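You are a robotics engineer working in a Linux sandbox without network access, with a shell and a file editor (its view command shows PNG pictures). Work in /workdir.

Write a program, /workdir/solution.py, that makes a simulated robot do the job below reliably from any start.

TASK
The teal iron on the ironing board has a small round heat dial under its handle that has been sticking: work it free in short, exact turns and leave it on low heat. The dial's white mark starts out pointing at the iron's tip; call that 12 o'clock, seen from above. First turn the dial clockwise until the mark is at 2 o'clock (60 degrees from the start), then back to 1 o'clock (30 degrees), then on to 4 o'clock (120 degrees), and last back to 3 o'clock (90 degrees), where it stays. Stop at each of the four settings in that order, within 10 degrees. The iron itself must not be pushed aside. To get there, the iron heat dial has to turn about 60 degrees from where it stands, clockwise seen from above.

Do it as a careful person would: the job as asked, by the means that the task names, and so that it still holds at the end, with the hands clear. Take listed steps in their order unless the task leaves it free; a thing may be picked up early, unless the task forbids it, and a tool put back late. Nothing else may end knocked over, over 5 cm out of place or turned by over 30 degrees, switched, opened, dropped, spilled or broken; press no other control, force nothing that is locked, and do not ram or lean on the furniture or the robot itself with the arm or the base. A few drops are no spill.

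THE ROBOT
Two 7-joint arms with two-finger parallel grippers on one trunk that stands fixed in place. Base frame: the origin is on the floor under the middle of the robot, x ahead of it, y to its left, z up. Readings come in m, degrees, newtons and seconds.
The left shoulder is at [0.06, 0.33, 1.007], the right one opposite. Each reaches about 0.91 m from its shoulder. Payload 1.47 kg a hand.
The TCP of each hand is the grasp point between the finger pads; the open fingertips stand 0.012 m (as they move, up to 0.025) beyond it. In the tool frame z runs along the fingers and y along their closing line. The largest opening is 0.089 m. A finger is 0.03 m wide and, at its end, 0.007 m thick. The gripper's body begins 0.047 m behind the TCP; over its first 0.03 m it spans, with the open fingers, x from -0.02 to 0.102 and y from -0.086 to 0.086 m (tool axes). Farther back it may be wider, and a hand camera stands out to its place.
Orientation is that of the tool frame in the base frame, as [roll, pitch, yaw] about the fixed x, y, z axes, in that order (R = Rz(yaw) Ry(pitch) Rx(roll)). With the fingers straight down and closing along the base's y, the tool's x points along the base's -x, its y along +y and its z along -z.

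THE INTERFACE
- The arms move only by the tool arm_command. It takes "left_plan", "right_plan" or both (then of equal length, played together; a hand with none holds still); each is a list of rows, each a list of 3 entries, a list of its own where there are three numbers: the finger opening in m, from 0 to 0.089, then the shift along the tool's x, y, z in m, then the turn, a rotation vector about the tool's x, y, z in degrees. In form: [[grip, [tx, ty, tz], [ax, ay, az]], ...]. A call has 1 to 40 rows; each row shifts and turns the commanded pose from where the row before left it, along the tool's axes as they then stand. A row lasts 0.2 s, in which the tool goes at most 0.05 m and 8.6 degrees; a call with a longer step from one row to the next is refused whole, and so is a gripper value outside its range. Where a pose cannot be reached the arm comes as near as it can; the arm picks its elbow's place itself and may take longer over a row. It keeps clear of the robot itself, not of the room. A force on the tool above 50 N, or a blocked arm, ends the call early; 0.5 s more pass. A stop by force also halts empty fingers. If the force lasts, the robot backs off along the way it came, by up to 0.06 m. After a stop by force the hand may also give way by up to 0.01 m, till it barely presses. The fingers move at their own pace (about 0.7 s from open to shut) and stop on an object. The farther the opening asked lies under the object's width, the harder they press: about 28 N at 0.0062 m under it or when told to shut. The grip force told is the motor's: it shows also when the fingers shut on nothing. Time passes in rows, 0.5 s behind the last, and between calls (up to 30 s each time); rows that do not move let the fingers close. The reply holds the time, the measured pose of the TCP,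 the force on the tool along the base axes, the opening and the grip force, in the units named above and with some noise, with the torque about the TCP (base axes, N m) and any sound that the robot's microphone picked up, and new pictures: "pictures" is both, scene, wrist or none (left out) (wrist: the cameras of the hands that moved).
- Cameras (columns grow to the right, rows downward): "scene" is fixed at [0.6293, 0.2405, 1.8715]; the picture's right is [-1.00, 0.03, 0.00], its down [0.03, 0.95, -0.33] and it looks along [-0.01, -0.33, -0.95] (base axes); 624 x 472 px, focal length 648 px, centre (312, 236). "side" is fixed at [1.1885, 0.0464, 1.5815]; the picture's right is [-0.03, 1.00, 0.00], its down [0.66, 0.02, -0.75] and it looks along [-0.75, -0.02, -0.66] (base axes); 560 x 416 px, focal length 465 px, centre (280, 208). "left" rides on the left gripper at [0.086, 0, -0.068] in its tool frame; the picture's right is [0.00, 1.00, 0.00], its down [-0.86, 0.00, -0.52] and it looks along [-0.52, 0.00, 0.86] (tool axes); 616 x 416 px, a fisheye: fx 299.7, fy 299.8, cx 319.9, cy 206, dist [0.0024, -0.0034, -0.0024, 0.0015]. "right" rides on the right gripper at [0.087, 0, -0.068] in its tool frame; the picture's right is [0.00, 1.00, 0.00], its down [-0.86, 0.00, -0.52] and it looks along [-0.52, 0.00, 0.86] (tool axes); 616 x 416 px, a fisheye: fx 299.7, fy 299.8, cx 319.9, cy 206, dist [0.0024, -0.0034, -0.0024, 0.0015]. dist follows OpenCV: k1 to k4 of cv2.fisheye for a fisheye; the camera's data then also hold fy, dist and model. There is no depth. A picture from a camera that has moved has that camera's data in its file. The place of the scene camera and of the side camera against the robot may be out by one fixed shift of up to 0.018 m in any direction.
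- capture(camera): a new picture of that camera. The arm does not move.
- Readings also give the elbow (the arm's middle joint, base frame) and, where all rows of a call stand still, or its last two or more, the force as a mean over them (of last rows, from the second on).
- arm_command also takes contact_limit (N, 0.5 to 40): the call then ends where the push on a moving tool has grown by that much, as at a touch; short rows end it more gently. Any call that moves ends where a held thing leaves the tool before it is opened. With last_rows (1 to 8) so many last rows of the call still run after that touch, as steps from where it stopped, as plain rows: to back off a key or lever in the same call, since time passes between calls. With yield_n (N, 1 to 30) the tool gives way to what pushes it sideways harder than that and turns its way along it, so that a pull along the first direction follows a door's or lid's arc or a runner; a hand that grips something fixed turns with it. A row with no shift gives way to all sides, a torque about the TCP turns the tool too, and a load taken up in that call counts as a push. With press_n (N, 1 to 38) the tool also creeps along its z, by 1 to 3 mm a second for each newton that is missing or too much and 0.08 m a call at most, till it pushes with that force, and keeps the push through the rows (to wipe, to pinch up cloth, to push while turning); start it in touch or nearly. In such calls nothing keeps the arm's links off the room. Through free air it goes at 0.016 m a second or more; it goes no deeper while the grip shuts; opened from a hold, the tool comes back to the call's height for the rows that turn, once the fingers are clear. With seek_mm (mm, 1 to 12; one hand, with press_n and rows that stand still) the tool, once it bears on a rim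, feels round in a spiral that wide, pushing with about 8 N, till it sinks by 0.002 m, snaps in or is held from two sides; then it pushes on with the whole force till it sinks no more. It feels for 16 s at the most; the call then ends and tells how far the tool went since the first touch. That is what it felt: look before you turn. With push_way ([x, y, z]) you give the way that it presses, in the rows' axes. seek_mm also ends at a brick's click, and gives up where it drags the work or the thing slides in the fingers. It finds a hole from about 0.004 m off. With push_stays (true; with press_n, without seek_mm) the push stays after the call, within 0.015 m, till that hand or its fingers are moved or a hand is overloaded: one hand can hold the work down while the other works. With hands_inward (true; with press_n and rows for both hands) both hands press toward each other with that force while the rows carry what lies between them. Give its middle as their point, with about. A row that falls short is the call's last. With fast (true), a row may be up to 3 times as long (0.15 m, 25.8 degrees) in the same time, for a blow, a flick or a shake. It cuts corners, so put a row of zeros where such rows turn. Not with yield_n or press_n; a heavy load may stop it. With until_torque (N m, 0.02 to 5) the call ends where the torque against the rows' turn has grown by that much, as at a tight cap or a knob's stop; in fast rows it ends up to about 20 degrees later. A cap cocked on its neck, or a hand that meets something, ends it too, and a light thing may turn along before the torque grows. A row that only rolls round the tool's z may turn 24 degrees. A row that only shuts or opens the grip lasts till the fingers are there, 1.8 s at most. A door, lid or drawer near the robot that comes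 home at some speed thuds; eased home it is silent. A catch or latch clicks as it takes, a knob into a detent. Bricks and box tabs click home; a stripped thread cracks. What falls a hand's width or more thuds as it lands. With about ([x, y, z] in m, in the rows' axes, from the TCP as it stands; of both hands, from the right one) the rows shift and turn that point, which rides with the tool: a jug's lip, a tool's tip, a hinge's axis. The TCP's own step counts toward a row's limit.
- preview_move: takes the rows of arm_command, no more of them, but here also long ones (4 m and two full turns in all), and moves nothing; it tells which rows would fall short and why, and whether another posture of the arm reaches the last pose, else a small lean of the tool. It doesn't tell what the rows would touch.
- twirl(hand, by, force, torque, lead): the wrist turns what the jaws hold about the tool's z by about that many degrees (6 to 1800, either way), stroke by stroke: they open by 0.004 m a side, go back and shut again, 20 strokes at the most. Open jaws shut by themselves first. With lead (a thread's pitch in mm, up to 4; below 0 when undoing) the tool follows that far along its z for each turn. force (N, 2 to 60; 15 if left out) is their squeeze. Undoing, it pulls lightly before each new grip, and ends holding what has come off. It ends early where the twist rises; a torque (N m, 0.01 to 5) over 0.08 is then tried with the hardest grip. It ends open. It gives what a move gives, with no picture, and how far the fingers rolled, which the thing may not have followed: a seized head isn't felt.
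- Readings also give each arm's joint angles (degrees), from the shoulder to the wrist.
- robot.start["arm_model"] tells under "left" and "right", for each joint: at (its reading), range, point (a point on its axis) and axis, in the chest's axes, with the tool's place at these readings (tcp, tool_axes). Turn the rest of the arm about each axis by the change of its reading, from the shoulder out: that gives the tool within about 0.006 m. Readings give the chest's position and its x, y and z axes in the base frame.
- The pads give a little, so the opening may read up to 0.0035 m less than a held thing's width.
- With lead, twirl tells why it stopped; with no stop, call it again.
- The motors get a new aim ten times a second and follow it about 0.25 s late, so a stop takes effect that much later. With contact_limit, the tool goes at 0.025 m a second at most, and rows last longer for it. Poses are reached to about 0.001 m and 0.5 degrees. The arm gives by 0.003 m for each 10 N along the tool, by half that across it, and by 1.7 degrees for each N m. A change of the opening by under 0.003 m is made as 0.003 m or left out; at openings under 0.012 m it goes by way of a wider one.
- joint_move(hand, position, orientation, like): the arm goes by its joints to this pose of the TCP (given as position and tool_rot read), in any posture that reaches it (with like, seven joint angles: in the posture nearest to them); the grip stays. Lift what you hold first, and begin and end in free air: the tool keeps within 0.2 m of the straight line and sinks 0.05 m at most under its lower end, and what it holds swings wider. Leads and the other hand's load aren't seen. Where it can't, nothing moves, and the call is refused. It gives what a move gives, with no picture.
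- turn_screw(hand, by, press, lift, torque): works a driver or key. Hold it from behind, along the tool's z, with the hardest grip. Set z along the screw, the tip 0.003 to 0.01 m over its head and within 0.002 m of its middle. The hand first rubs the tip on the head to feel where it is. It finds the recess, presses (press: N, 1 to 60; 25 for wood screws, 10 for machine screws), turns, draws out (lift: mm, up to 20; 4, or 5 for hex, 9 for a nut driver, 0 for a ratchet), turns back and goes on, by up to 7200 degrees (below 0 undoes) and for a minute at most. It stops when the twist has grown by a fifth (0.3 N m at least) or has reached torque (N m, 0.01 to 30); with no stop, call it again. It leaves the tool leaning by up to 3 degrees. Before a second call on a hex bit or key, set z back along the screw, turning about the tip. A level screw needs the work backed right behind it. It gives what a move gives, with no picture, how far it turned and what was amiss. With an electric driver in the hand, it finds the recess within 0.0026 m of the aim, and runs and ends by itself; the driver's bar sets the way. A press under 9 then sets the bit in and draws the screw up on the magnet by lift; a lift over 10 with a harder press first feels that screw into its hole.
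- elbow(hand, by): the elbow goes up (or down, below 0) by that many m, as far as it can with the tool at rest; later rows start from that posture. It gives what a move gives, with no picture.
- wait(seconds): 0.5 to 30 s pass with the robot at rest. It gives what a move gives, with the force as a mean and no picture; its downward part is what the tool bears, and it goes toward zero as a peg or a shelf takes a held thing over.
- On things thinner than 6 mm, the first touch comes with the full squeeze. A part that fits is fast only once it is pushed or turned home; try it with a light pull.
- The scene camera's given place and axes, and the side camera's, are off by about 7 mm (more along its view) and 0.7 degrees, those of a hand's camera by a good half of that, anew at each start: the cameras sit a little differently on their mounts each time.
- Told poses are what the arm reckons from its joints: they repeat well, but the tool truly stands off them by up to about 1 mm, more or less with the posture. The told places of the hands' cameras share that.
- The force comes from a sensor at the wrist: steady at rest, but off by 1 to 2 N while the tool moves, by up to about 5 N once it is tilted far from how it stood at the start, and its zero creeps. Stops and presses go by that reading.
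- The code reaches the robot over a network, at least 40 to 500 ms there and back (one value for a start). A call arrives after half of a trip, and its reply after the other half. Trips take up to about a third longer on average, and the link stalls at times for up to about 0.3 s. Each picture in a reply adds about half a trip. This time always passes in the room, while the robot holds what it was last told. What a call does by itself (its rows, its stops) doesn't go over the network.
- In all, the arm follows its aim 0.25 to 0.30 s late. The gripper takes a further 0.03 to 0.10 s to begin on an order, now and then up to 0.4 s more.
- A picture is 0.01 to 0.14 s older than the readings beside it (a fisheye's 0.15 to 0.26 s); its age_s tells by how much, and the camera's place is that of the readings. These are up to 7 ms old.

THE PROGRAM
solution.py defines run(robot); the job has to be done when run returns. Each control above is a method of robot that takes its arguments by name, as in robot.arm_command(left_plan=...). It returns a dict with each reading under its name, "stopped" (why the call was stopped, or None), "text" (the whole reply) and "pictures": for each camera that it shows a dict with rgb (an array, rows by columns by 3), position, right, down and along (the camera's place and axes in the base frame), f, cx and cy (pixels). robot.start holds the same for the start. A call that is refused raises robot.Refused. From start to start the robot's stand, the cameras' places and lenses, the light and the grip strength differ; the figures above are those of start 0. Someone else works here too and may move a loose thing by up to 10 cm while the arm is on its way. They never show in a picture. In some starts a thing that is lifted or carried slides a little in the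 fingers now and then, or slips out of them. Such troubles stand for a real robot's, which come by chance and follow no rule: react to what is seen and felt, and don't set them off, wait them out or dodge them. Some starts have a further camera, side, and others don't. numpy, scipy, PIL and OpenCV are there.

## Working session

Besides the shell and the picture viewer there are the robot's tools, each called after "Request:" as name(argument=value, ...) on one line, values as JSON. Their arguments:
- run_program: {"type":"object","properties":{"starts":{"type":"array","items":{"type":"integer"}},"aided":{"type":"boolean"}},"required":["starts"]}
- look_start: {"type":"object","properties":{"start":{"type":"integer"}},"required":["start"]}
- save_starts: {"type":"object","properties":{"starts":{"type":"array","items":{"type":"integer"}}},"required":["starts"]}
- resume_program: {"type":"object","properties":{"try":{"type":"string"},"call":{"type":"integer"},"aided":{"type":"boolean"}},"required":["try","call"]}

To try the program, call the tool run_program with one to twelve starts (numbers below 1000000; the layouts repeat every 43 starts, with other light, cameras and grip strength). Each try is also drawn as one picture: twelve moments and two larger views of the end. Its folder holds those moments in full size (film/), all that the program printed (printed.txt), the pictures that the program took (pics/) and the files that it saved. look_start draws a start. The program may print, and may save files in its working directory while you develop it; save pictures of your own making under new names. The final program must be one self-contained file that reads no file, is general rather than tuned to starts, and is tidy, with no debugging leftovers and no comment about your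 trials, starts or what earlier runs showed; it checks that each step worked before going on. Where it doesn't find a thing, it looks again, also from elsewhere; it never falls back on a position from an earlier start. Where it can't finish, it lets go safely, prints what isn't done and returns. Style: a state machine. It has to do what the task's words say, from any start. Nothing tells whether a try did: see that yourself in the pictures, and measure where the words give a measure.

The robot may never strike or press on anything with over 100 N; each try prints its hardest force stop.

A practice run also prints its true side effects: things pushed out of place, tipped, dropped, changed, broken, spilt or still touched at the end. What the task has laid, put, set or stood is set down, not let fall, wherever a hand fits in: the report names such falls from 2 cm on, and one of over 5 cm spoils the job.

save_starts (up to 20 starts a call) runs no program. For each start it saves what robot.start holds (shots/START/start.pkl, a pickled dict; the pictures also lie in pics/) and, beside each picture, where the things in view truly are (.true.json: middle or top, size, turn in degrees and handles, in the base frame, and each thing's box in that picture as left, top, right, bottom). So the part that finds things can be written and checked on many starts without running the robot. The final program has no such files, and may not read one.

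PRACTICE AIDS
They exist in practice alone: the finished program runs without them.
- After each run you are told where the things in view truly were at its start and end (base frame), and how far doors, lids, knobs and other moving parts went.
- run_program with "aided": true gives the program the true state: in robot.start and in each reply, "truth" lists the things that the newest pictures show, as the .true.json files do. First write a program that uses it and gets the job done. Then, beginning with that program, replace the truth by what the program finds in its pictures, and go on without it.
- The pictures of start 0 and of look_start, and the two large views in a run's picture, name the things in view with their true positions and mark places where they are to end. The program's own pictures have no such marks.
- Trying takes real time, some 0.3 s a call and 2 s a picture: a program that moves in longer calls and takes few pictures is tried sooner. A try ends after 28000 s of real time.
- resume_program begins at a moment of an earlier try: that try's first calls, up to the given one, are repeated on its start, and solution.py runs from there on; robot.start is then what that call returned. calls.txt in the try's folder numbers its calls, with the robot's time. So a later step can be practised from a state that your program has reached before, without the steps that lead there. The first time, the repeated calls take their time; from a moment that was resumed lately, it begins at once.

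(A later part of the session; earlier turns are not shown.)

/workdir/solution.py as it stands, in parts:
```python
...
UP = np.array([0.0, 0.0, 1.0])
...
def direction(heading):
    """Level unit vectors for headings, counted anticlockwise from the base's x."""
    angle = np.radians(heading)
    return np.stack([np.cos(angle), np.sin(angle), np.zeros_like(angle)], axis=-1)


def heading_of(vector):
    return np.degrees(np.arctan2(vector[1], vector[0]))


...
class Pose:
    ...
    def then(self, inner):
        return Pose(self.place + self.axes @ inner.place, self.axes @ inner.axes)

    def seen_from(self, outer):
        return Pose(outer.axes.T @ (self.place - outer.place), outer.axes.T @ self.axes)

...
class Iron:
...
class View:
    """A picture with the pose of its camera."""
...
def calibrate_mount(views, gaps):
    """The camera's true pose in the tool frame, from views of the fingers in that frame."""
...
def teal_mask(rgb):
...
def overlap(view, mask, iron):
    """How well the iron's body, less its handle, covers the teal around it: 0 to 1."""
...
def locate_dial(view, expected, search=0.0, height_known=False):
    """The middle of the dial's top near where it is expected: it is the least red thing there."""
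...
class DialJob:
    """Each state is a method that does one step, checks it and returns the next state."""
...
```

```bash
cd /workdir && cp solution.py final.py && cat > logwrap.py <<'EOF'


# ---- development logging
import inspect, pickle
class _Log:
    def __init__(self, robot):
        self._r = robot; self.start = robot.start; self.Refused = robot.Refused; self.job=None; self.n=0; self.all=[]
    def __getattr__(self, name):
        f = getattr(self._r, name)
        def call(**k):
            r = f(**k); self.n+=1
            st=[fr.function for fr in inspect.stack() if fr.function in vars(DialJob) and fr.function!='run']
            r['tag']=st[-1] if st else ''; r['call']=name; self.all.append(r)
            tr={t['name']:t for t in r.get('truth',[])}
            j=self.job
            if name=='capture':
                print('%3d %-12s'%(self.n,r['tag']),'TRUTH',tr.get('iron heat dial',{}).get('now'),tr.get('iron heat dial',{}).get('centre'),tr.get('iron',{}).get('centre'),tr.get('iron',{}).get('yaw'),tr.get('iron',{}).get('tilt'),'est',j.iron and (j.iron.dial.round(4),round(j.iron.tip,1)),'h',j.height)
            elif name!='wait':
                R=Rotation.from_euler('xyz',r['left_tool_rot'],degrees=True).as_matrix()
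                p=np.array(r['left_position']); piv=p+0.014*R[:,2]
                print('%3d %-12s'%(self.n,r['tag']),'piv',piv[:2].round(4),'z',p[2],'hd %.1f'%heading_of(R[:,2]),'dip %.1f'%-np.degrees(np.arcsin(R[2,2])),'roll %.1f'%np.degrees(np.arcsin(R[2,1])),'F',(np.array(r['left_ft_force'])@R).round(1),'M',r['left_moment'],r['left_finger_gap'],r['left_grip_force'],np.round(r['left_joint angles']).astype(int),(r['stopped'] or '')[:40])
            return r
        return call
def run(robot):
    np.set_printoptions(suppress=True,linewidth=200)
    L=_Log(robot); L.job=DialJob(L)
    try: L.job.run()
    finally: pickle.dump(L.all,open('views.pkl','wb'))
EOF
cat final.py logwrap.py > solution.py
```

```text
(no output)
```

Request:
run_program(starts=[102], aided=true)

```text
start 102: the program ran to its end; ended at 169 s after 76 calls; force stops 0; side effects: none; picture: runs/009_start102/film.png
truly, at the start (base frame, m): iron heat dial middle [0.758, 0.112, 0.939], turned to 0.0 degrees (shut 0.0, open 270.0); iron middle [0.748, 0.101, 0.936], turned 45.0 degrees
truly, at the end (base frame, m): iron heat dial middle [0.758, 0.111, 0.939], turned to 90.3 degrees (shut 0.0, open 270.0); iron middle [0.748, 0.1, 0.936], turned 44.0 degrees; ironing board middle [0.354, 0.495, 0.439], turned 135.0 degrees; linen cloth middle [0.297, 0.553, 0.88], its own corners [[0.321, 0.316, 0.88], [0.524, 0.515, 0.88], [0.273, 0.778, 0.88], [0.071, 0.579, 0.88]], 100% lying open
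truly, parts that move: iron heat dial turns from 0 (shut) to 270 (open) degrees: 0 at the start, 0 to 115.7 on the way, 90.3 at the end
8 -3.8 -2.5] M [0.38, 0.43, -0.54] 0.0496 0.0 [   0   32   10  105  135   51 -155] 
 61 grip_dial    piv [0.7563 0.1084] z 0.955 hd -42.2 dip 1.9 roll -0.2 F [ 3.9 -1.2 -2.2] M [0.41, 0.43, -0.57] 0.0395 27.4 [   0   32   10  105  135   51 -156] 
 62 turn_dial    piv [0.7565 0.1085] z 0.9545 hd -59.2 dip 2.2 roll 0.0 F [ 4.1  0.7 -3.7] M [0.59, 0.23, -0.56] 0.0395 27.2 [  -3   38    8   96  110   62 -140] 
 63 release_dial piv [0.7564 0.1085] z 0.9545 hd -59.3 dip 2.2 roll 0.0 F [ 4.1 -3.4 -3. ] M [0.53, 0.31, -0.51] 0.0504 0.0 [  -3   38    8   96  110   62 -140] 
 64 read_dial    TRUTH 115.7 [0.757, 0.11, 0.939] [0.747, 0.1, 0.936] 44.0 0 est (array([0.757 , 0.109 , 0.9439]), np.float64(225.3)) h 0.010858187362393544
Stopped on 120 degrees: the mark reads 117.2.
 66 wind_up      piv [0.7578 0.1101] z 0.9546 hd -64.3 dip 2.1 roll -0.2 F [ 4.6 -2.7 -3. ] M [0.64, 0.3, -0.38] 0.0504 0.0 [  -4   42    7   91  104   66 -136] 
 67 grip_dial    piv [0.7567 0.109 ] z 0.9549 hd -64.5 dip 2.1 roll -0.1 F [ 4.1 -0.7 -1.6] M [0.56, 0.19, -0.46] 0.04 26.6 [  -4   42    7   91  104   66 -136] 
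 68 turn_dial    piv [0.7572 0.1086] z 0.9556 hd -37.3 dip 1.7 roll -0.2 F [ 3.8 -0.3 -2.4] M [0.3, 0.49, -0.66] 0.04 27.5 [   1   31   10  107  144   49 -161] 
 69 release_dial piv [0.7578 0.1097] z 0.9556 hd -37.2 dip 2.2 roll -0.1 F [ 3.7 -4.  -2.4] M [0.33, 0.45, -0.58] 0.0504 0.1 [   1   31   10  106  143   48 -160] 
 70 read_dial    TRUTH 90.3 [0.758, 0.111, 0.939] [0.748, 0.1, 0.936] 44.0 0 est (array([0.757 , 0.109 , 0.9439]), np.float64(225.3)) h 0.010858187362393544
Stopped on 90 degrees: the mark reads 91.4.
 72 withdraw     piv [0.7584 0.109 ] z 0.9545 hd -48.6 dip 1.8 roll 0.2 F [ 3.8 -3.8 -2.9] M [0.43, 0.39, -0.54] 0.0504 0.0 [  -2   34   10  102  125   54 -149] 
 73 withdraw     piv [0.7584 0.109 ] z 0.9546 hd -48.6 dip 1.8 roll 0.1 F [ 3.8 -3.8 -3. ] M [0.43, 0.39, -0.56] 0.0504 0.1 [  -2   34   10  102  125   54 -149] 
 74 withdraw     piv [0.7088 0.1647] z 0.9549 hd -48.6 dip 1.8 roll 0.2 F [ 4.  -3.4 -3.1] M [0.46, 0.39, -0.48] 0.0504 0.1 [  -7   26    8  116  122   62 -150] 
 75 withdraw     piv [0.5888 0.2759] z 1.0203 hd -44.5 dip 30.1 roll -0.3 F [ 1.8 -2.9 -3.6] M [0.06, 0.35, -0.34] 0.0504 0.0 [ -10   -9    2  134   82   44 -112] 
 76 sight_dial   TRUTH 90.3 [0.758, 0.111, 0.939] [0.748, 0.1, 0.936] 44.0 0 est (array([0.7584, 0.1082, 0.9439]), np.float64(225.3)) h 0.010858187362393544
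Done: the mark reads 91.2 degrees, and the iron has shifted by 0 mm.
```

```bash
cd /workdir && cat runs/009_start102/printed.txt | cut -c1-220
```

```text
  1 find_iron    TRUTH 0.0 [0.758, 0.112, 0.939] [0.748, 0.101, 0.936] 45.0 0 est None h None
  2 find_iron    TRUTH 0.0 [0.758, 0.112, 0.939] [0.748, 0.101, 0.936] 45.0 0 est None h None
  3 find_iron    TRUTH 0.0 [0.758, 0.112, 0.939] [0.748, 0.101, 0.936] 45.0 0 est None h None
  4 find_iron    TRUTH 0.0 [0.758, 0.112, 0.939] [0.748, 0.101, 0.936] 45.0 0 est None h None
  5 go_to_lookout piv [0.5793 0.2851] z 1.0771 hd -44.1 dip 29.9 roll -0.1 F [ 1.5 -3.2 -4.4] M [0.01, 0.32, -0.38] 0.0888 0.0 [  -8  -15   -2  133   74   46 -101] 
  6 sight_iron   TRUTH 0.0 [0.758, 0.112, 0.939] [0.748, 0.101, 0.936] 45.0 0 est (array([0.7494, 0.1187, 0.9517]), np.float64(225.6)) h None
  7 sight_iron   piv [0.5926 0.2745] z 1.0143 hd -45.0 dip 29.9 roll 0.1 F [ 1.6 -3.  -3.9] M [0.02, 0.32, -0.37] 0.0888 0.0 [  -6   -7   -1  134   82   44 -113] 
  8 calibrate    piv [0.5926 0.2745] z 1.0144 hd -45.0 dip 29.9 roll 0.1 F [ 1.6 -3.  -3.9] M [0.01, 0.33, -0.38] 0.0888 0.0 [  -6   -7   -1  134   82   44 -113] 
  9 calibrate    TRUTH 0.0 [0.758, 0.112, 0.939] [0.748, 0.101, 0.936] 45.0 0 est (array([0.762 , 0.1072, 0.938 ]), np.float64(225.3)) h None
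 10 calibrate    piv [0.5926 0.2745] z 1.0144 hd -45.0 dip 29.9 roll 0.1 F [ 1.6 -3.1 -3.9] M [0.02, 0.33, -0.38] 0.0501 0.1 [  -6   -7   -1  134   82   44 -113] 
 11 calibrate    TRUTH 0.0 [0.758, 0.112, 0.939] [0.748, 0.101, 0.936] 45.0 0 est (array([0.762 , 0.1072, 0.938 ]), np.float64(225.3)) h None
 12 sight_dial   TRUTH 0.0 [0.758, 0.112, 0.939] [0.748, 0.101, 0.936] 45.0 0 est (array([0.762 , 0.1072, 0.938 ]), np.float64(225.3)) h None
 13 approach     piv [0.6708 0.2154] z 0.9992 hd -51.0 dip 20.3 roll 0.2 F [ 2.7 -3.  -3.9] M [0.23, 0.39, -0.39] 0.0501 0.1 [  -4   11    1  119   96   50 -125] 
 14 approach     TRUTH 0.0 [0.758, 0.112, 0.939] [0.748, 0.101, 0.936] 45.0 0 est (array([0.7568, 0.1092, 0.9436]), np.float64(222.9)) h 0.010400000000000001
 15 approach     piv [0.7081 0.1662] z 0.9529 hd -49.1 dip 1.9 roll 0.0 F [ 4.  -3.4 -3. ] M [0.46, 0.41, -0.49] 0.0501 0.1 [  -5   26    4  116  122   63 -149] 
 16 approach     TRUTH 0.0 [0.758, 0.112, 0.939] [0.748, 0.101, 0.936] 45.0 0 est (array([0.758 , 0.1083, 0.9421]), np.float64(225.1)) h 0.010400000000000001
 17 approach     piv [0.7308 0.1407] z 0.9544 hd -51.6 dip 2.0 roll 0.0 F [ 3.9 -3.3 -3.4] M [0.45, 0.36, -0.49] 0.0501 0.0 [  -3   31    5  108  120   62 -147] 
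 18 approach     TRUTH 0.0 [0.758, 0.112, 0.939] [0.748, 0.101, 0.936] 45.0 0 est (array([0.7565, 0.1095, 0.9448]), np.float64(222.3)) h 0.010400000000000001
 19 enter        piv [0.7569 0.1089] z 0.954 hd -49.6 dip 2.2 roll 0.2 F [ 3.9 -3.6 -2.7] M [0.44, 0.39, -0.52] 0.0501 0.1 [   1   34    6  102  124   56 -147] 
 20 feel_height  piv [0.7568 0.1088] z 0.9526 hd -49.5 dip 2.1 roll 0.2 F [ 4.2 -3.9 -2.7] M [0.44, 0.37, -0.55] 0.0501 0.0 [   1   34    6  102  124   56 -148] stopped in row 5 (left hand): the force 
 21 feel_height  piv [0.7566 0.109 ] z 0.9547 hd -49.5 dip 2.1 roll 0.2 F [ 4.1 -3.7 -2.9] M [0.47, 0.41, -0.53] 0.0501 0.0 [   1   34    6  102  124   56 -147] 
 22 read_dial    TRUTH 0.0 [0.758, 0.112, 0.939] [0.748, 0.101, 0.936] 45.0 0 est (array([0.757 , 0.109 , 0.9439]), np.float64(224.7)) h 0.010858187362393544
 23 wind_up      piv [0.7567 0.1087] z 0.9549 hd -43.1 dip 1.9 roll 0.1 F [ 3.9 -4.1 -3. ] M [0.4, 0.44, -0.58] 0.0501 0.0 [   2   32    7  105  134   52 -154] 
 24 grip_dial    piv [0.7569 0.1094] z 0.9548 hd -43.0 dip 1.9 roll 0.1 F [ 3.9 -4.1 -3.4] M [0.42, 0.38, -0.55] 0.0403 27.5 [   2   32    7  105  134   52 -154] 
 25 turn_dial    piv [0.7568 0.1097] z 0.9542 hd -58.1 dip 2.1 roll 0.1 F [ 5.  -1.7 -5.7] M [0.5, 0.47, -0.48] 0.0403 27.5 [  -1   38    5   97  113   62 -140] 
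 26 release_dial piv [0.7575 0.109 ] z 0.9548 hd -58.1 dip 2.1 roll 0.1 F [ 4.4 -3.5 -3.3] M [0.56, 0.36, -0.5] 0.0496 0.2 [  -1   38    5   96  113   62 -140] 
 27 read_dial    TRUTH 15.2 [0.758, 0.111, 0.939] [0.747, 0.101, 0.936] 45.0 0 est (array([0.757 , 0.109 , 0.9439]), np.float64(225.3)) h 0.010858187362393544
 28 wind_up      piv [0.7564 0.1083] z 0.9547 hd -36.4 dip 1.9 roll 0.0 F [ 3.7 -4.3 -2.8] M [0.34, 0.47, -0.63] 0.0496 0.1 [   4   30    8  107  145   49 -161] 
 29 grip_dial    piv [0.7567 0.1089] z 0.9544 hd -36.3 dip 2.0 roll 0.0 F [ 3.3 -4.6 -3. ] M [0.31, 0.39, -0.59] 0.0403 26.7 [   4   30    8  107  145   49 -161] 
 30 turn_dial    piv [0.7565 0.1096] z 0.9541 hd -65.4 dip 2.2 roll 0.1 F [ 4.5 -0.9 -4.9] M [0.68, 0.48, -0.43] 0.0403 27.2 [  -2   42    4   90  104   68 -135] 
 31 release_dial piv [0.7568 0.1091] z 0.9546 hd -65.4 dip 1.8 roll -0.3 F [ 4.1 -2.8 -2.9] M [0.56, 0.26, -0.41] 0.0496 0.0 [  -2   42    4   90  105   68 -136] 
 32 read_dial    TRUTH 45.0 [0.758, 0.111, 0.939] [0.747, 0.1, 0.936] 45.0 0 est (array([0.757 , 0.109 , 0.9439]), np.float64(225.3)) h 0.010858187362393544
 33 wind_up      piv [0.7561 0.1081] z 0.9551 hd -43.7 dip 1.9 roll -0.2 F [ 3.8 -4.  -2.8] M [0.39, 0.44, -0.58] 0.0496 0.0 [   2   32    7  105  133   52 -154] 
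 34 grip_dial    piv [0.7564 0.1086] z 0.9551 hd -43.7 dip 1.9 roll -0.2 F [ 3.9 -4.  -3.1] M [0.42, 0.37, -0.56] 0.0403 27.6 [   2   32    7  105  133   52 -153] 
 35 turn_dial    piv [0.7565 0.1089] z 0.9549 hd -57.5 dip 2.4 roll -0.1 F [ 4.8 -1.8 -5.3] M [0.58, 0.36, -0.49] 0.0403 27.6 [  -1   37    5   97  113   61 -141] 
 36 release_dial piv [0.7565 0.1089] z 0.9549 hd -57.6 dip 2.3 roll -0.1 F [ 4.2 -3.3 -3.2] M [0.53, 0.34, -0.47] 0.0496 0.0 [  -1   37    5   97  113   61 -141] 
 37 read_dial    TRUTH 59.1 [0.757, 0.111, 0.939] [0.747, 0.1, 0.936] 45.0 0 est (array([0.757 , 0.109 , 0.9439]), np.float64(225.3)) h 0.010858187362393544
Stopped on 60 degrees: the mark reads 59.9.
 39 wind_up      piv [0.7581 0.1094] z 0.9546 hd -65.5 dip 1.9 roll -0.0 F [ 4.  -2.5 -2.7] M [0.57, 0.25, -0.37] 0.0496 0.0 [  -2   42    4   90  104   68 -135] 
 40 grip_dial    piv [0.7566 0.109 ] z 0.9543 hd -65.7 dip 1.9 roll -0.1 F [ 4.3  0.3 -4.3] M [0.58, 0.25, -0.45] 0.04 27.2 [  -2   42    4   90  104   68 -135] 
 41 turn_dial    piv [0.7571 0.1086] z 0.955 hd -36.0 dip 2.0 roll -0.3 F [ 3.8 -1.8 -3.1] M [0.33, 0.42, -0.66] 0.04 27.8 [   4   30    8  107  146   48 -162] 
 42 release_dial piv [0.7573 0.1087] z 0.9546 hd -35.8 dip 1.8 roll -0.0 F [ 3.7 -4.2 -2.7] M [0.32, 0.47, -0.59] 0.0496 0.1 [   4   30    8  107  146   49 -162] 
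 43 read_dial    TRUTH 28.6 [0.758, 0.111, 0.939] [0.747, 0.1, 0.936] 45.0 0 est (array([0.757 , 0.109 , 0.9439]), np.float64(225.3)) h 0.010858187362393544
Stopped on 30 degrees: the mark reads 28.6.
 45 wind_up      piv [0.7567 0.1096] z 0.9553 hd -42.6 dip 2.2 roll 0.0 F [ 3.8 -3.8 -3.1] M [0.38, 0.42, -0.55] 0.0496 0.0 [   2   32    8  105  134   51 -154] 
 46 grip_dial    piv [0.7566 0.1094] z 0.9552 hd -42.6 dip 2.2 roll -0.0 F [ 3.3 -4.  -3. ] M [0.35, 0.39, -0.56] 0.04 27.3 [   2   32    8  105  134   51 -154] 
 47 turn_dial    piv [0.7567 0.1099] z 0.9546 hd -58.8 dip 2.1 roll 0.1 F [ 4.6 -1.2 -5.2] M [0.55, 0.29, -0.44] 0.04 26.7 [  -1   38    5   96  112   63 -140] 
 48 release_dial piv [0.7574 0.1093] z 0.9547 hd -58.8 dip 2.1 roll 0.1 F [ 4.1 -3.  -2.6] M [0.53, 0.32, -0.43] 0.0504 0.1 [  -1   38    5   96  112   63 -140] 
 49 read_dial    TRUTH 44.7 [0.758, 0.111, 0.939] [0.748, 0.1, 0.936] 45.0 0 est (array([0.757 , 0.109 , 0.9439]), np.float64(225.3)) h 0.010858187362393544
 50 wind_up      piv [0.7575 0.1089] z 0.9549 hd -36.0 dip 1.7 roll 0.1 F [ 3.8 -3.8 -2.7] M [0.34, 0.46, -0.53] 0.0504 0.0 [   4   30    8  107  146   49 -161] 
 51 grip_dial    piv [0.7575 0.1089] z 0.955 hd -35.9 dip 1.7 roll 0.0 F [ 4.  -4.  -2.6] M [0.35, 0.39, -0.56] 0.04 27.4 [   4   30    8  107  146   49 -161] 
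 52 turn_dial    piv [0.7569 0.1091] z 0.9542 hd -65.4 dip 2.0 roll 0.3 F [ 3.4 -2.9 -2.9] M [0.55, 0.44, -0.32] 0.04 27.5 [  -4   42    6   90  104   67 -135] 
 53 release_dial piv [0.7563 0.109 ] z 0.9547 hd -65.4 dip 2.0 roll 0.1 F [ 4.  -2.9 -2.7] M [0.56, 0.25, -0.43] 0.0504 0.0 [  -4   42    6   90  104   67 -135] 
 54 read_dial    TRUTH 74.0 [0.757, 0.111, 0.939] [0.747, 0.1, 0.936] 44.0 0 est (array([0.757 , 0.109 , 0.9439]), np.float64(225.3)) h 0.010858187362393544
 55 wind_up      piv [0.7569 0.1094] z 0.9555 hd -36.0 dip 1.8 roll -0.2 F [ 3.8 -4.  -2.5] M [0.33, 0.48, -0.56] 0.0504 0.0 [   2   31   10  107  146   48 -162] 
 56 grip_dial    piv [0.7567 0.1079] z 0.9544 hd -36.3 dip 1.8 roll -0.2 F [ 3.9 -1.6 -2.2] M [0.36, 0.47, -0.6] 0.04 27.4 [   2   31   10  107  145   48 -162] 
 57 turn_dial    piv [0.7562 0.1086] z 0.9539 hd -65.5 dip 2.0 roll 0.3 F [ 4.2 -0.8 -0.7] M [0.46, 0.35, -0.39] 0.04 27.2 [  -4   42    6   90  103   67 -135] 
 58 release_dial piv [0.7567 0.1097] z 0.955 hd -65.5 dip 2.1 roll 0.3 F [ 4.2 -3.3 -3.3] M [0.57, 0.25, -0.48] 0.0496 0.1 [  -4   42    6   90  103   67 -135] 
 59 read_dial    TRUTH 101.5 [0.757, 0.111, 0.939] [0.747, 0.1, 0.936] 44.0 0 est (array([0.757 , 0.109 , 0.9439]), np.float64(225.3)) h 0.010858187362393544
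 60 wind_up      piv [0.7567 0.1098] z 0.9549 hd -42.4 dip 1.9 roll -0.2 F [ 3.8 -3.8 -2.5] M [0.38, 0.43, -0.54] 0.0496 0.0 [   0   32   10  105  135   51 -155] 
 61 grip_dial    piv [0.7563 0.1084] z 0.955 hd -42.2 dip 1.9 roll -0.2 F [ 3.9 -1.2 -2.2] M [0.41, 0.43, -0.57] 0.0395 27.4 [   0   32   10  105  135   51 -156] 
 62 turn_dial    piv [0.7565 0.1085] z 0.9545 hd -59.2 dip 2.2 roll 0.0 F [ 4.1  0.7 -3.7] M [0.59, 0.23, -0.56] 0.0395 27.2 [  -3   38    8   96  110   62 -140] 
 63 release_dial piv [0.7564 0.1085] z 0.9545 hd -59.3 dip 2.2 roll 0.0 F [ 4.1 -3.4 -3. ] M [0.53, 0.31, -0.51] 0.0504 0.0 [  -3   38    8   96  110   62 -140] 
 64 read_dial    TRUTH 115.7 [0.757, 0.11, 0.939] [0.747, 0.1, 0.936] 44.0 0 est (array([0.757 , 0.109 , 0.9439]), np.float64(225.3)) h 0.010858187362393544
Stopped on 120 degrees: the mark reads 117.2.
 66 wind_up      piv [0.7578 0.1101] z 0.9546 hd -64.3 dip 2.1 roll -0.2 F [ 4.6 -2.7 -3. ] M [0.64, 0.3, -0.38] 0.0504 0.0 [  -4   42    7   91  104   66 -136] 
 67 grip_dial    piv [0.7567 0.109 ] z 0.9549 hd -64.5 dip 2.1 roll -0.1 F [ 4.1 -0.7 -1.6] M [0.56, 0.19, -0.46] 0.04 26.6 [  -4   42    7   91  104   66 -136] 
 68 turn_dial    piv [0.7572 0.1086] z 0.9556 hd -37.3 dip 1.7 roll -0.2 F [ 3.8 -0.3 -2.4] M [0.3, 0.49, -0.66] 0.04 27.5 [   1   31   10  107  144   49 -161] 
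 69 release_dial piv [0.7578 0.1097] z 0.9556 hd -37.2 dip 2.2 roll -0.1 F [ 3.7 -4.  -2.4] M [0.33, 0.45, -0.58] 0.0504 0.1 [   1   31   10  106  143   48 -160] 
 70 read_dial    TRUTH 90.3 [0.758, 0.111, 0.939] [0.748, 0.1, 0.936] 44.0 0 est (array([0.757 , 0.109 , 0.9439]), np.float64(225.3)) h 0.010858187362393544
Stopped on 90 degrees: the mark reads 91.4.
 72 withdraw     piv [0.7584 0.109 ] z 0.9545 hd -48.6 dip 1.8 roll 0.2 F [ 3.8 -3.8 -2.9] M [0.43, 0.39, -0.54] 0.0504 0.0 [  -2   34   10  102  125   54 -149] 
 73 withdraw     piv [0.7584 0.109 ] z 0.9546 hd -48.6 dip 1.8 roll 0.1 F [ 3.8 -3.8 -3. ] M [0.43, 0.39, -0.56] 0.0504 0.1 [  -2   34   10  102  125   54 -149] 
 74 withdraw     piv [0.7088 0.1647] z 0.9549 hd -48.6 dip 1.8 roll 0.2 F [ 4.  -3.4 -3.1] M [0.46, 0.39, -0.48] 0.0504 0.1 [  -7   26    8  116  122   62 -150] 
 75 withdraw     piv [0.5888 0.2759] z 1.0203 hd -44.5 dip 30.1 roll -0.3 F [ 1.8 -2.9 -3.6] M [0.06, 0.35, -0.34] 0.0504 0.0 [ -10   -9    2  134   82   44 -112] 
 76 sight_dial   TRUTH 90.3 [0.758, 0.111, 0.939] [0.748, 0.1, 0.936] 44.0 0 est (array([0.7584, 0.1082, 0.9439]), np.float64(225.3)) h 0.010858187362393544
Done: the mark reads 91.2 degrees, and the iron has shifted by 0 mm.
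```

```bash
cd /workdir && cat final.py > solution.py && cat >> solution.py <<'EOF'


def run(robot):
    np.set_printoptions(suppress=True,linewidth=200)
    print(robot.start['text'][:700])
    def show(r,tag):
        R=Rotation.from_euler('xyz',r['left_tool_rot'],degrees=True).as_matrix()
        p=np.array(r['left_position']); piv=p+0.014*R[:,2]
        print(tag,'piv',piv[:2].round(4),'z',p[2],'hd %.1f'%heading_of(R[:,2]),'F',(np.array(r['left_ft_force'])@R).round(1),'Fbase',r['left_ft_force'],'M',r['left_moment'],r['left_finger_gap'],r['stopped'])
        return R
    R=show(robot.start,'at stop')
    show(robot.wait(seconds=1),'rest')
    back=(R.T@(-direction(heading_of(R[:,2]))*0.02)).tolist()
    for i in range(4):
        show(robot.arm_command(left_plan=[[0.05,back,[0,0,0]]]+[[0.05,[0,0,0],[0,0,0]]]*3),'back')
    for sgn in (-1,1,-1,1):
        r=robot.arm_command(left_plan=[[0.05,[0,0,0],(R.T@UP*3*sgn).tolist()]]*10+[[0.05,[0,0,0],[0,0,0]]]*2,about=[0,0,0.014],contact_limit=2)
        show(r,'free swing')
EOF
```

```text
(no output)
```

Request:
resume_program(try="runs/008_start102", call=55)

```text
start 102: the program ran to its end; ended at 135 s after 9 calls; force stops 0; side effects: none; picture: runs/010_start102/film.png
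truly, at the start (base frame, m): iron heat dial middle [0.758, 0.112, 0.939], turned to 0.0 degrees (shut 0.0, open 270.0); iron middle [0.748, 0.101, 0.936], turned 45.0 degrees
truly, at the end (base frame, m): iron heat dial middle [0.756, 0.11, 0.939], turned to 72.6 degrees (shut 0.0, open 270.0); iron middle [0.745, 0.1, 0.936], turned 44.0 degrees
truly, parts that move: iron heat dial turns from 0 (shut) to 270 (open) degrees: 0 at the start, 0 to 72.6 on the way, 72.6 at the end
clock: 113.0
left_position: [0.7445, 0.1161, 0.9551]
left_tool_rot: [-175.7, -88.2, -43.3]
left_ft_force: [0.2, 4.7, 3.9]
left_moment: [0.37, 0.44, -0.55]
left_finger_gap: 0.0504
left_grip_force: 0.0
left_joint angles: [1.3, 31.0, 10.1, 106.6, 140.8, 49.6, -159.2]
left_elbow: [0.2551, 0.3159, 1.2311]
right_position: [0.3765, -0.1068, 1.2001]
right_tool_rot: [179.9, 0.0, -180.0]
right_ft_force: [0.0, 0.0, -0.1]
right_moment: [0.01, -0.01, 0.0]
right_finger_gap: 0.0888
right_grip_force: 0.0
right_joint angles: [46.0, -12.3, -8.9, 91.0, -1.9, 101.1, -142.9]
right_elbow: [0.0581, -0.3439, 1.3039]
left joints allow a turn about the tool's z of: [20.0, -360.0]
chest position: [0.0, 0.0, 1.007]
che
at stop piv [0.7554 0.1073] z 0.9551 hd -39.0 F [ 3.8 -3.8 -2.9] Fbase [0.2, 4.7, 3.9] M [0.37, 0.44, -0.55] 0.0504 stopped in row 11 (left hand): the force on the tool changed by as much as was asked; the commanded pose now lies on the row's line, as far along as the tool got
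rest piv [0.7556 0.1078] z 0.9551 hd -39.0 F [ 3.9 -3.8 -2.9] Fbase [0.2, 4.7, 4.0] M [0.38, 0.46, -0.55] 0.0504 None
back piv [0.7397 0.12  ] z 0.9548 hd -39.1 F [ 3.6 -4.1 -2.8] Fbase [0.5, 4.9, 3.7] M [0.34, 0.43, -0.58] 0.0504 None
back piv [0.7243 0.1325] z 0.9552 hd -39.0 F [ 3.7 -4.  -2.6] Fbase [0.6, 4.7, 3.8] M [0.36, 0.44, -0.56] 0.0504 None
back piv [0.7088 0.1455] z 0.955 hd -39.1 F [ 4.  -3.8 -2.7] Fbase [0.4, 4.5, 4.1] M [0.38, 0.48, -0.53] 0.0504 None
back piv [0.6935 0.1582] z 0.9547 hd -39.0 F [ 3.8 -3.7 -2.5] Fbase [0.5, 4.4, 3.9] M [0.37, 0.45, -0.53] 0.0504 None
free swing piv [0.6931 0.1582] z 0.9556 hd -68.9 F [ 3.9 -2.6 -2.7] Fbase [1.5, 3.3, 4.0] M [0.56, 0.21, -0.38] 0.0504 None
free swing piv [0.6928 0.1581] z 0.9543 hd -41.8 F [ 3.9 -3.4 -2.5] Fbase [0.5, 4.1, 4.0] M [0.41, 0.45, -0.49] 0.0504 stopped in row 11 (left hand): the force on the tool changed by as much as was asked; the commanded pose now lies on the row's line, as far along as the tool got
free swing piv [0.6935 0.1589] z 0.9538 hd -71.4 F [ 4.3 -2.7 -2.6] Fbase [1.8, 3.2, 4.4] M [0.63, 0.21, -0.4] 0.0504 None
free swing piv [0.693  0.1591] z 0.9538 hd -42.3 F [ 3.9 -3.5 -2.6] Fbase [0.5, 4.3, 4.0] M [0.4, 0.44, -0.5] 0.0504 stopped in row 12 (left hand): the force on the tool changed by as much as was asked; the commanded pose now lies on the row's line, as far along as the tool got
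```

```bash
cd /workdir && cp final.py solution.py && cat > off6.py <<'EOF'
import pickle, glob, time, numpy as np, sys, cv2
import final as S
from PIL import Image
from scipy.spatial.transform import Rotation as Rot
np.set_printoptions(suppress=True,precision=1,linewidth=180)
def pose(r):
    return S.Pose(np.array(r['left_position']),Rot.from_euler('xyz',r['left_tool_rot'],degrees=True).as_matrix())
tiles=[]
for f in ['runs/005_start0/views.pkl']+sorted(glob.glob('runs/006_start*/views.pkl')):
    V=pickle.load(open(f,'rb'))
    fv=[v for v in V if v['tag']=='fingers'][:2]
    views=[S.View(v['pictures']['left'],S.View(v['pictures']['left']).pose.seen_from(pose(v))) for v in fv]
    m=S.calibrate_mount(views,[v['left_finger_gap'] for v in fv])
    T={x['name']:x for x in V[0]['truth']}
    c=np.array(T['iron heat dial']['centre']); c[2]=0.944
    out=[]
    for v in V:
        if v['tag'] not in ('in','open'): continue
        view=S.View(v['pictures']['left'],pose(v).then(m))
        d=S.locate_dial(view,c,0,True)
        mask=S.teal_mask(view.rgb)
        tips=np.arange(-30,31,1.)
        ov=[S.overlap(view,mask,S.Iron(d,-135+t)) for t in tips]
        out.append('%d:%+.0f(%.2f)'%(S.heading_of(pose(v).axes[:,2]),tips[np.argmax(ov)],max(ov)))
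        if 'start1' in f and len(tiles)<3: tiles.append(np.vstack([v['pictures']['left']['rgb'],np.dstack([mask*255]*3)]))
    print(out)
Image.fromarray(np.hstack(tiles)).save('pics/inside.png')
EOF
python3 off6.py
```

```text
['-44:-2(0.51)', '-59:-3(0.50)', '-62:-3(0.51)', '-47:-3(0.50)', '-62:-3(0.51)', '-62:-3(0.51)', '-32:-3(0.52)']
['-45:-30(0.43)', '-59:+6(0.44)', '-62:+7(0.45)', '-47:+4(0.43)', '-62:+10(0.45)', '-62:+7(0.45)', '-31:-30(0.46)']
['-45:+0(0.47)', '-59:+9(0.48)', '-61:+8(0.48)', '-47:+1(0.47)', '-61:+7(0.48)', '-61:+8(0.49)', '-32:-2(0.49)']
['-44:+0(0.47)', '-60:+8(0.48)', '-62:+7(0.49)', '-47:+2(0.47)', '-62:+7(0.49)', '-62:+7(0.49)', '-32:+0(0.49)']
['-44:+4(0.44)', '-60:+6(0.44)', '-62:+7(0.45)', '-47:+1(0.45)', '-62:+7(0.45)', '-62:+7(0.45)', '-32:+2(0.47)']
['-45:+2(0.43)', '-60:-1(0.43)', '-62:+5(0.43)', '-46:+3(0.44)', '-61:+6(0.43)', '-62:+5(0.43)', '-32:-1(0.46)']
['-45:+5(0.47)', '-60:+7(0.48)', '-61:+6(0.48)', '-46:+5(0.48)', '-61:+6(0.48)', '-61:+7(0.49)', '-31:+2(0.49)']
['-45:+2(0.49)', '-59:+6(0.49)', '-62:+7(0.50)', '-47:+2(0.49)', '-61:+7(0.50)', '-62:+7(0.50)', '-32:+1(0.51)']
```

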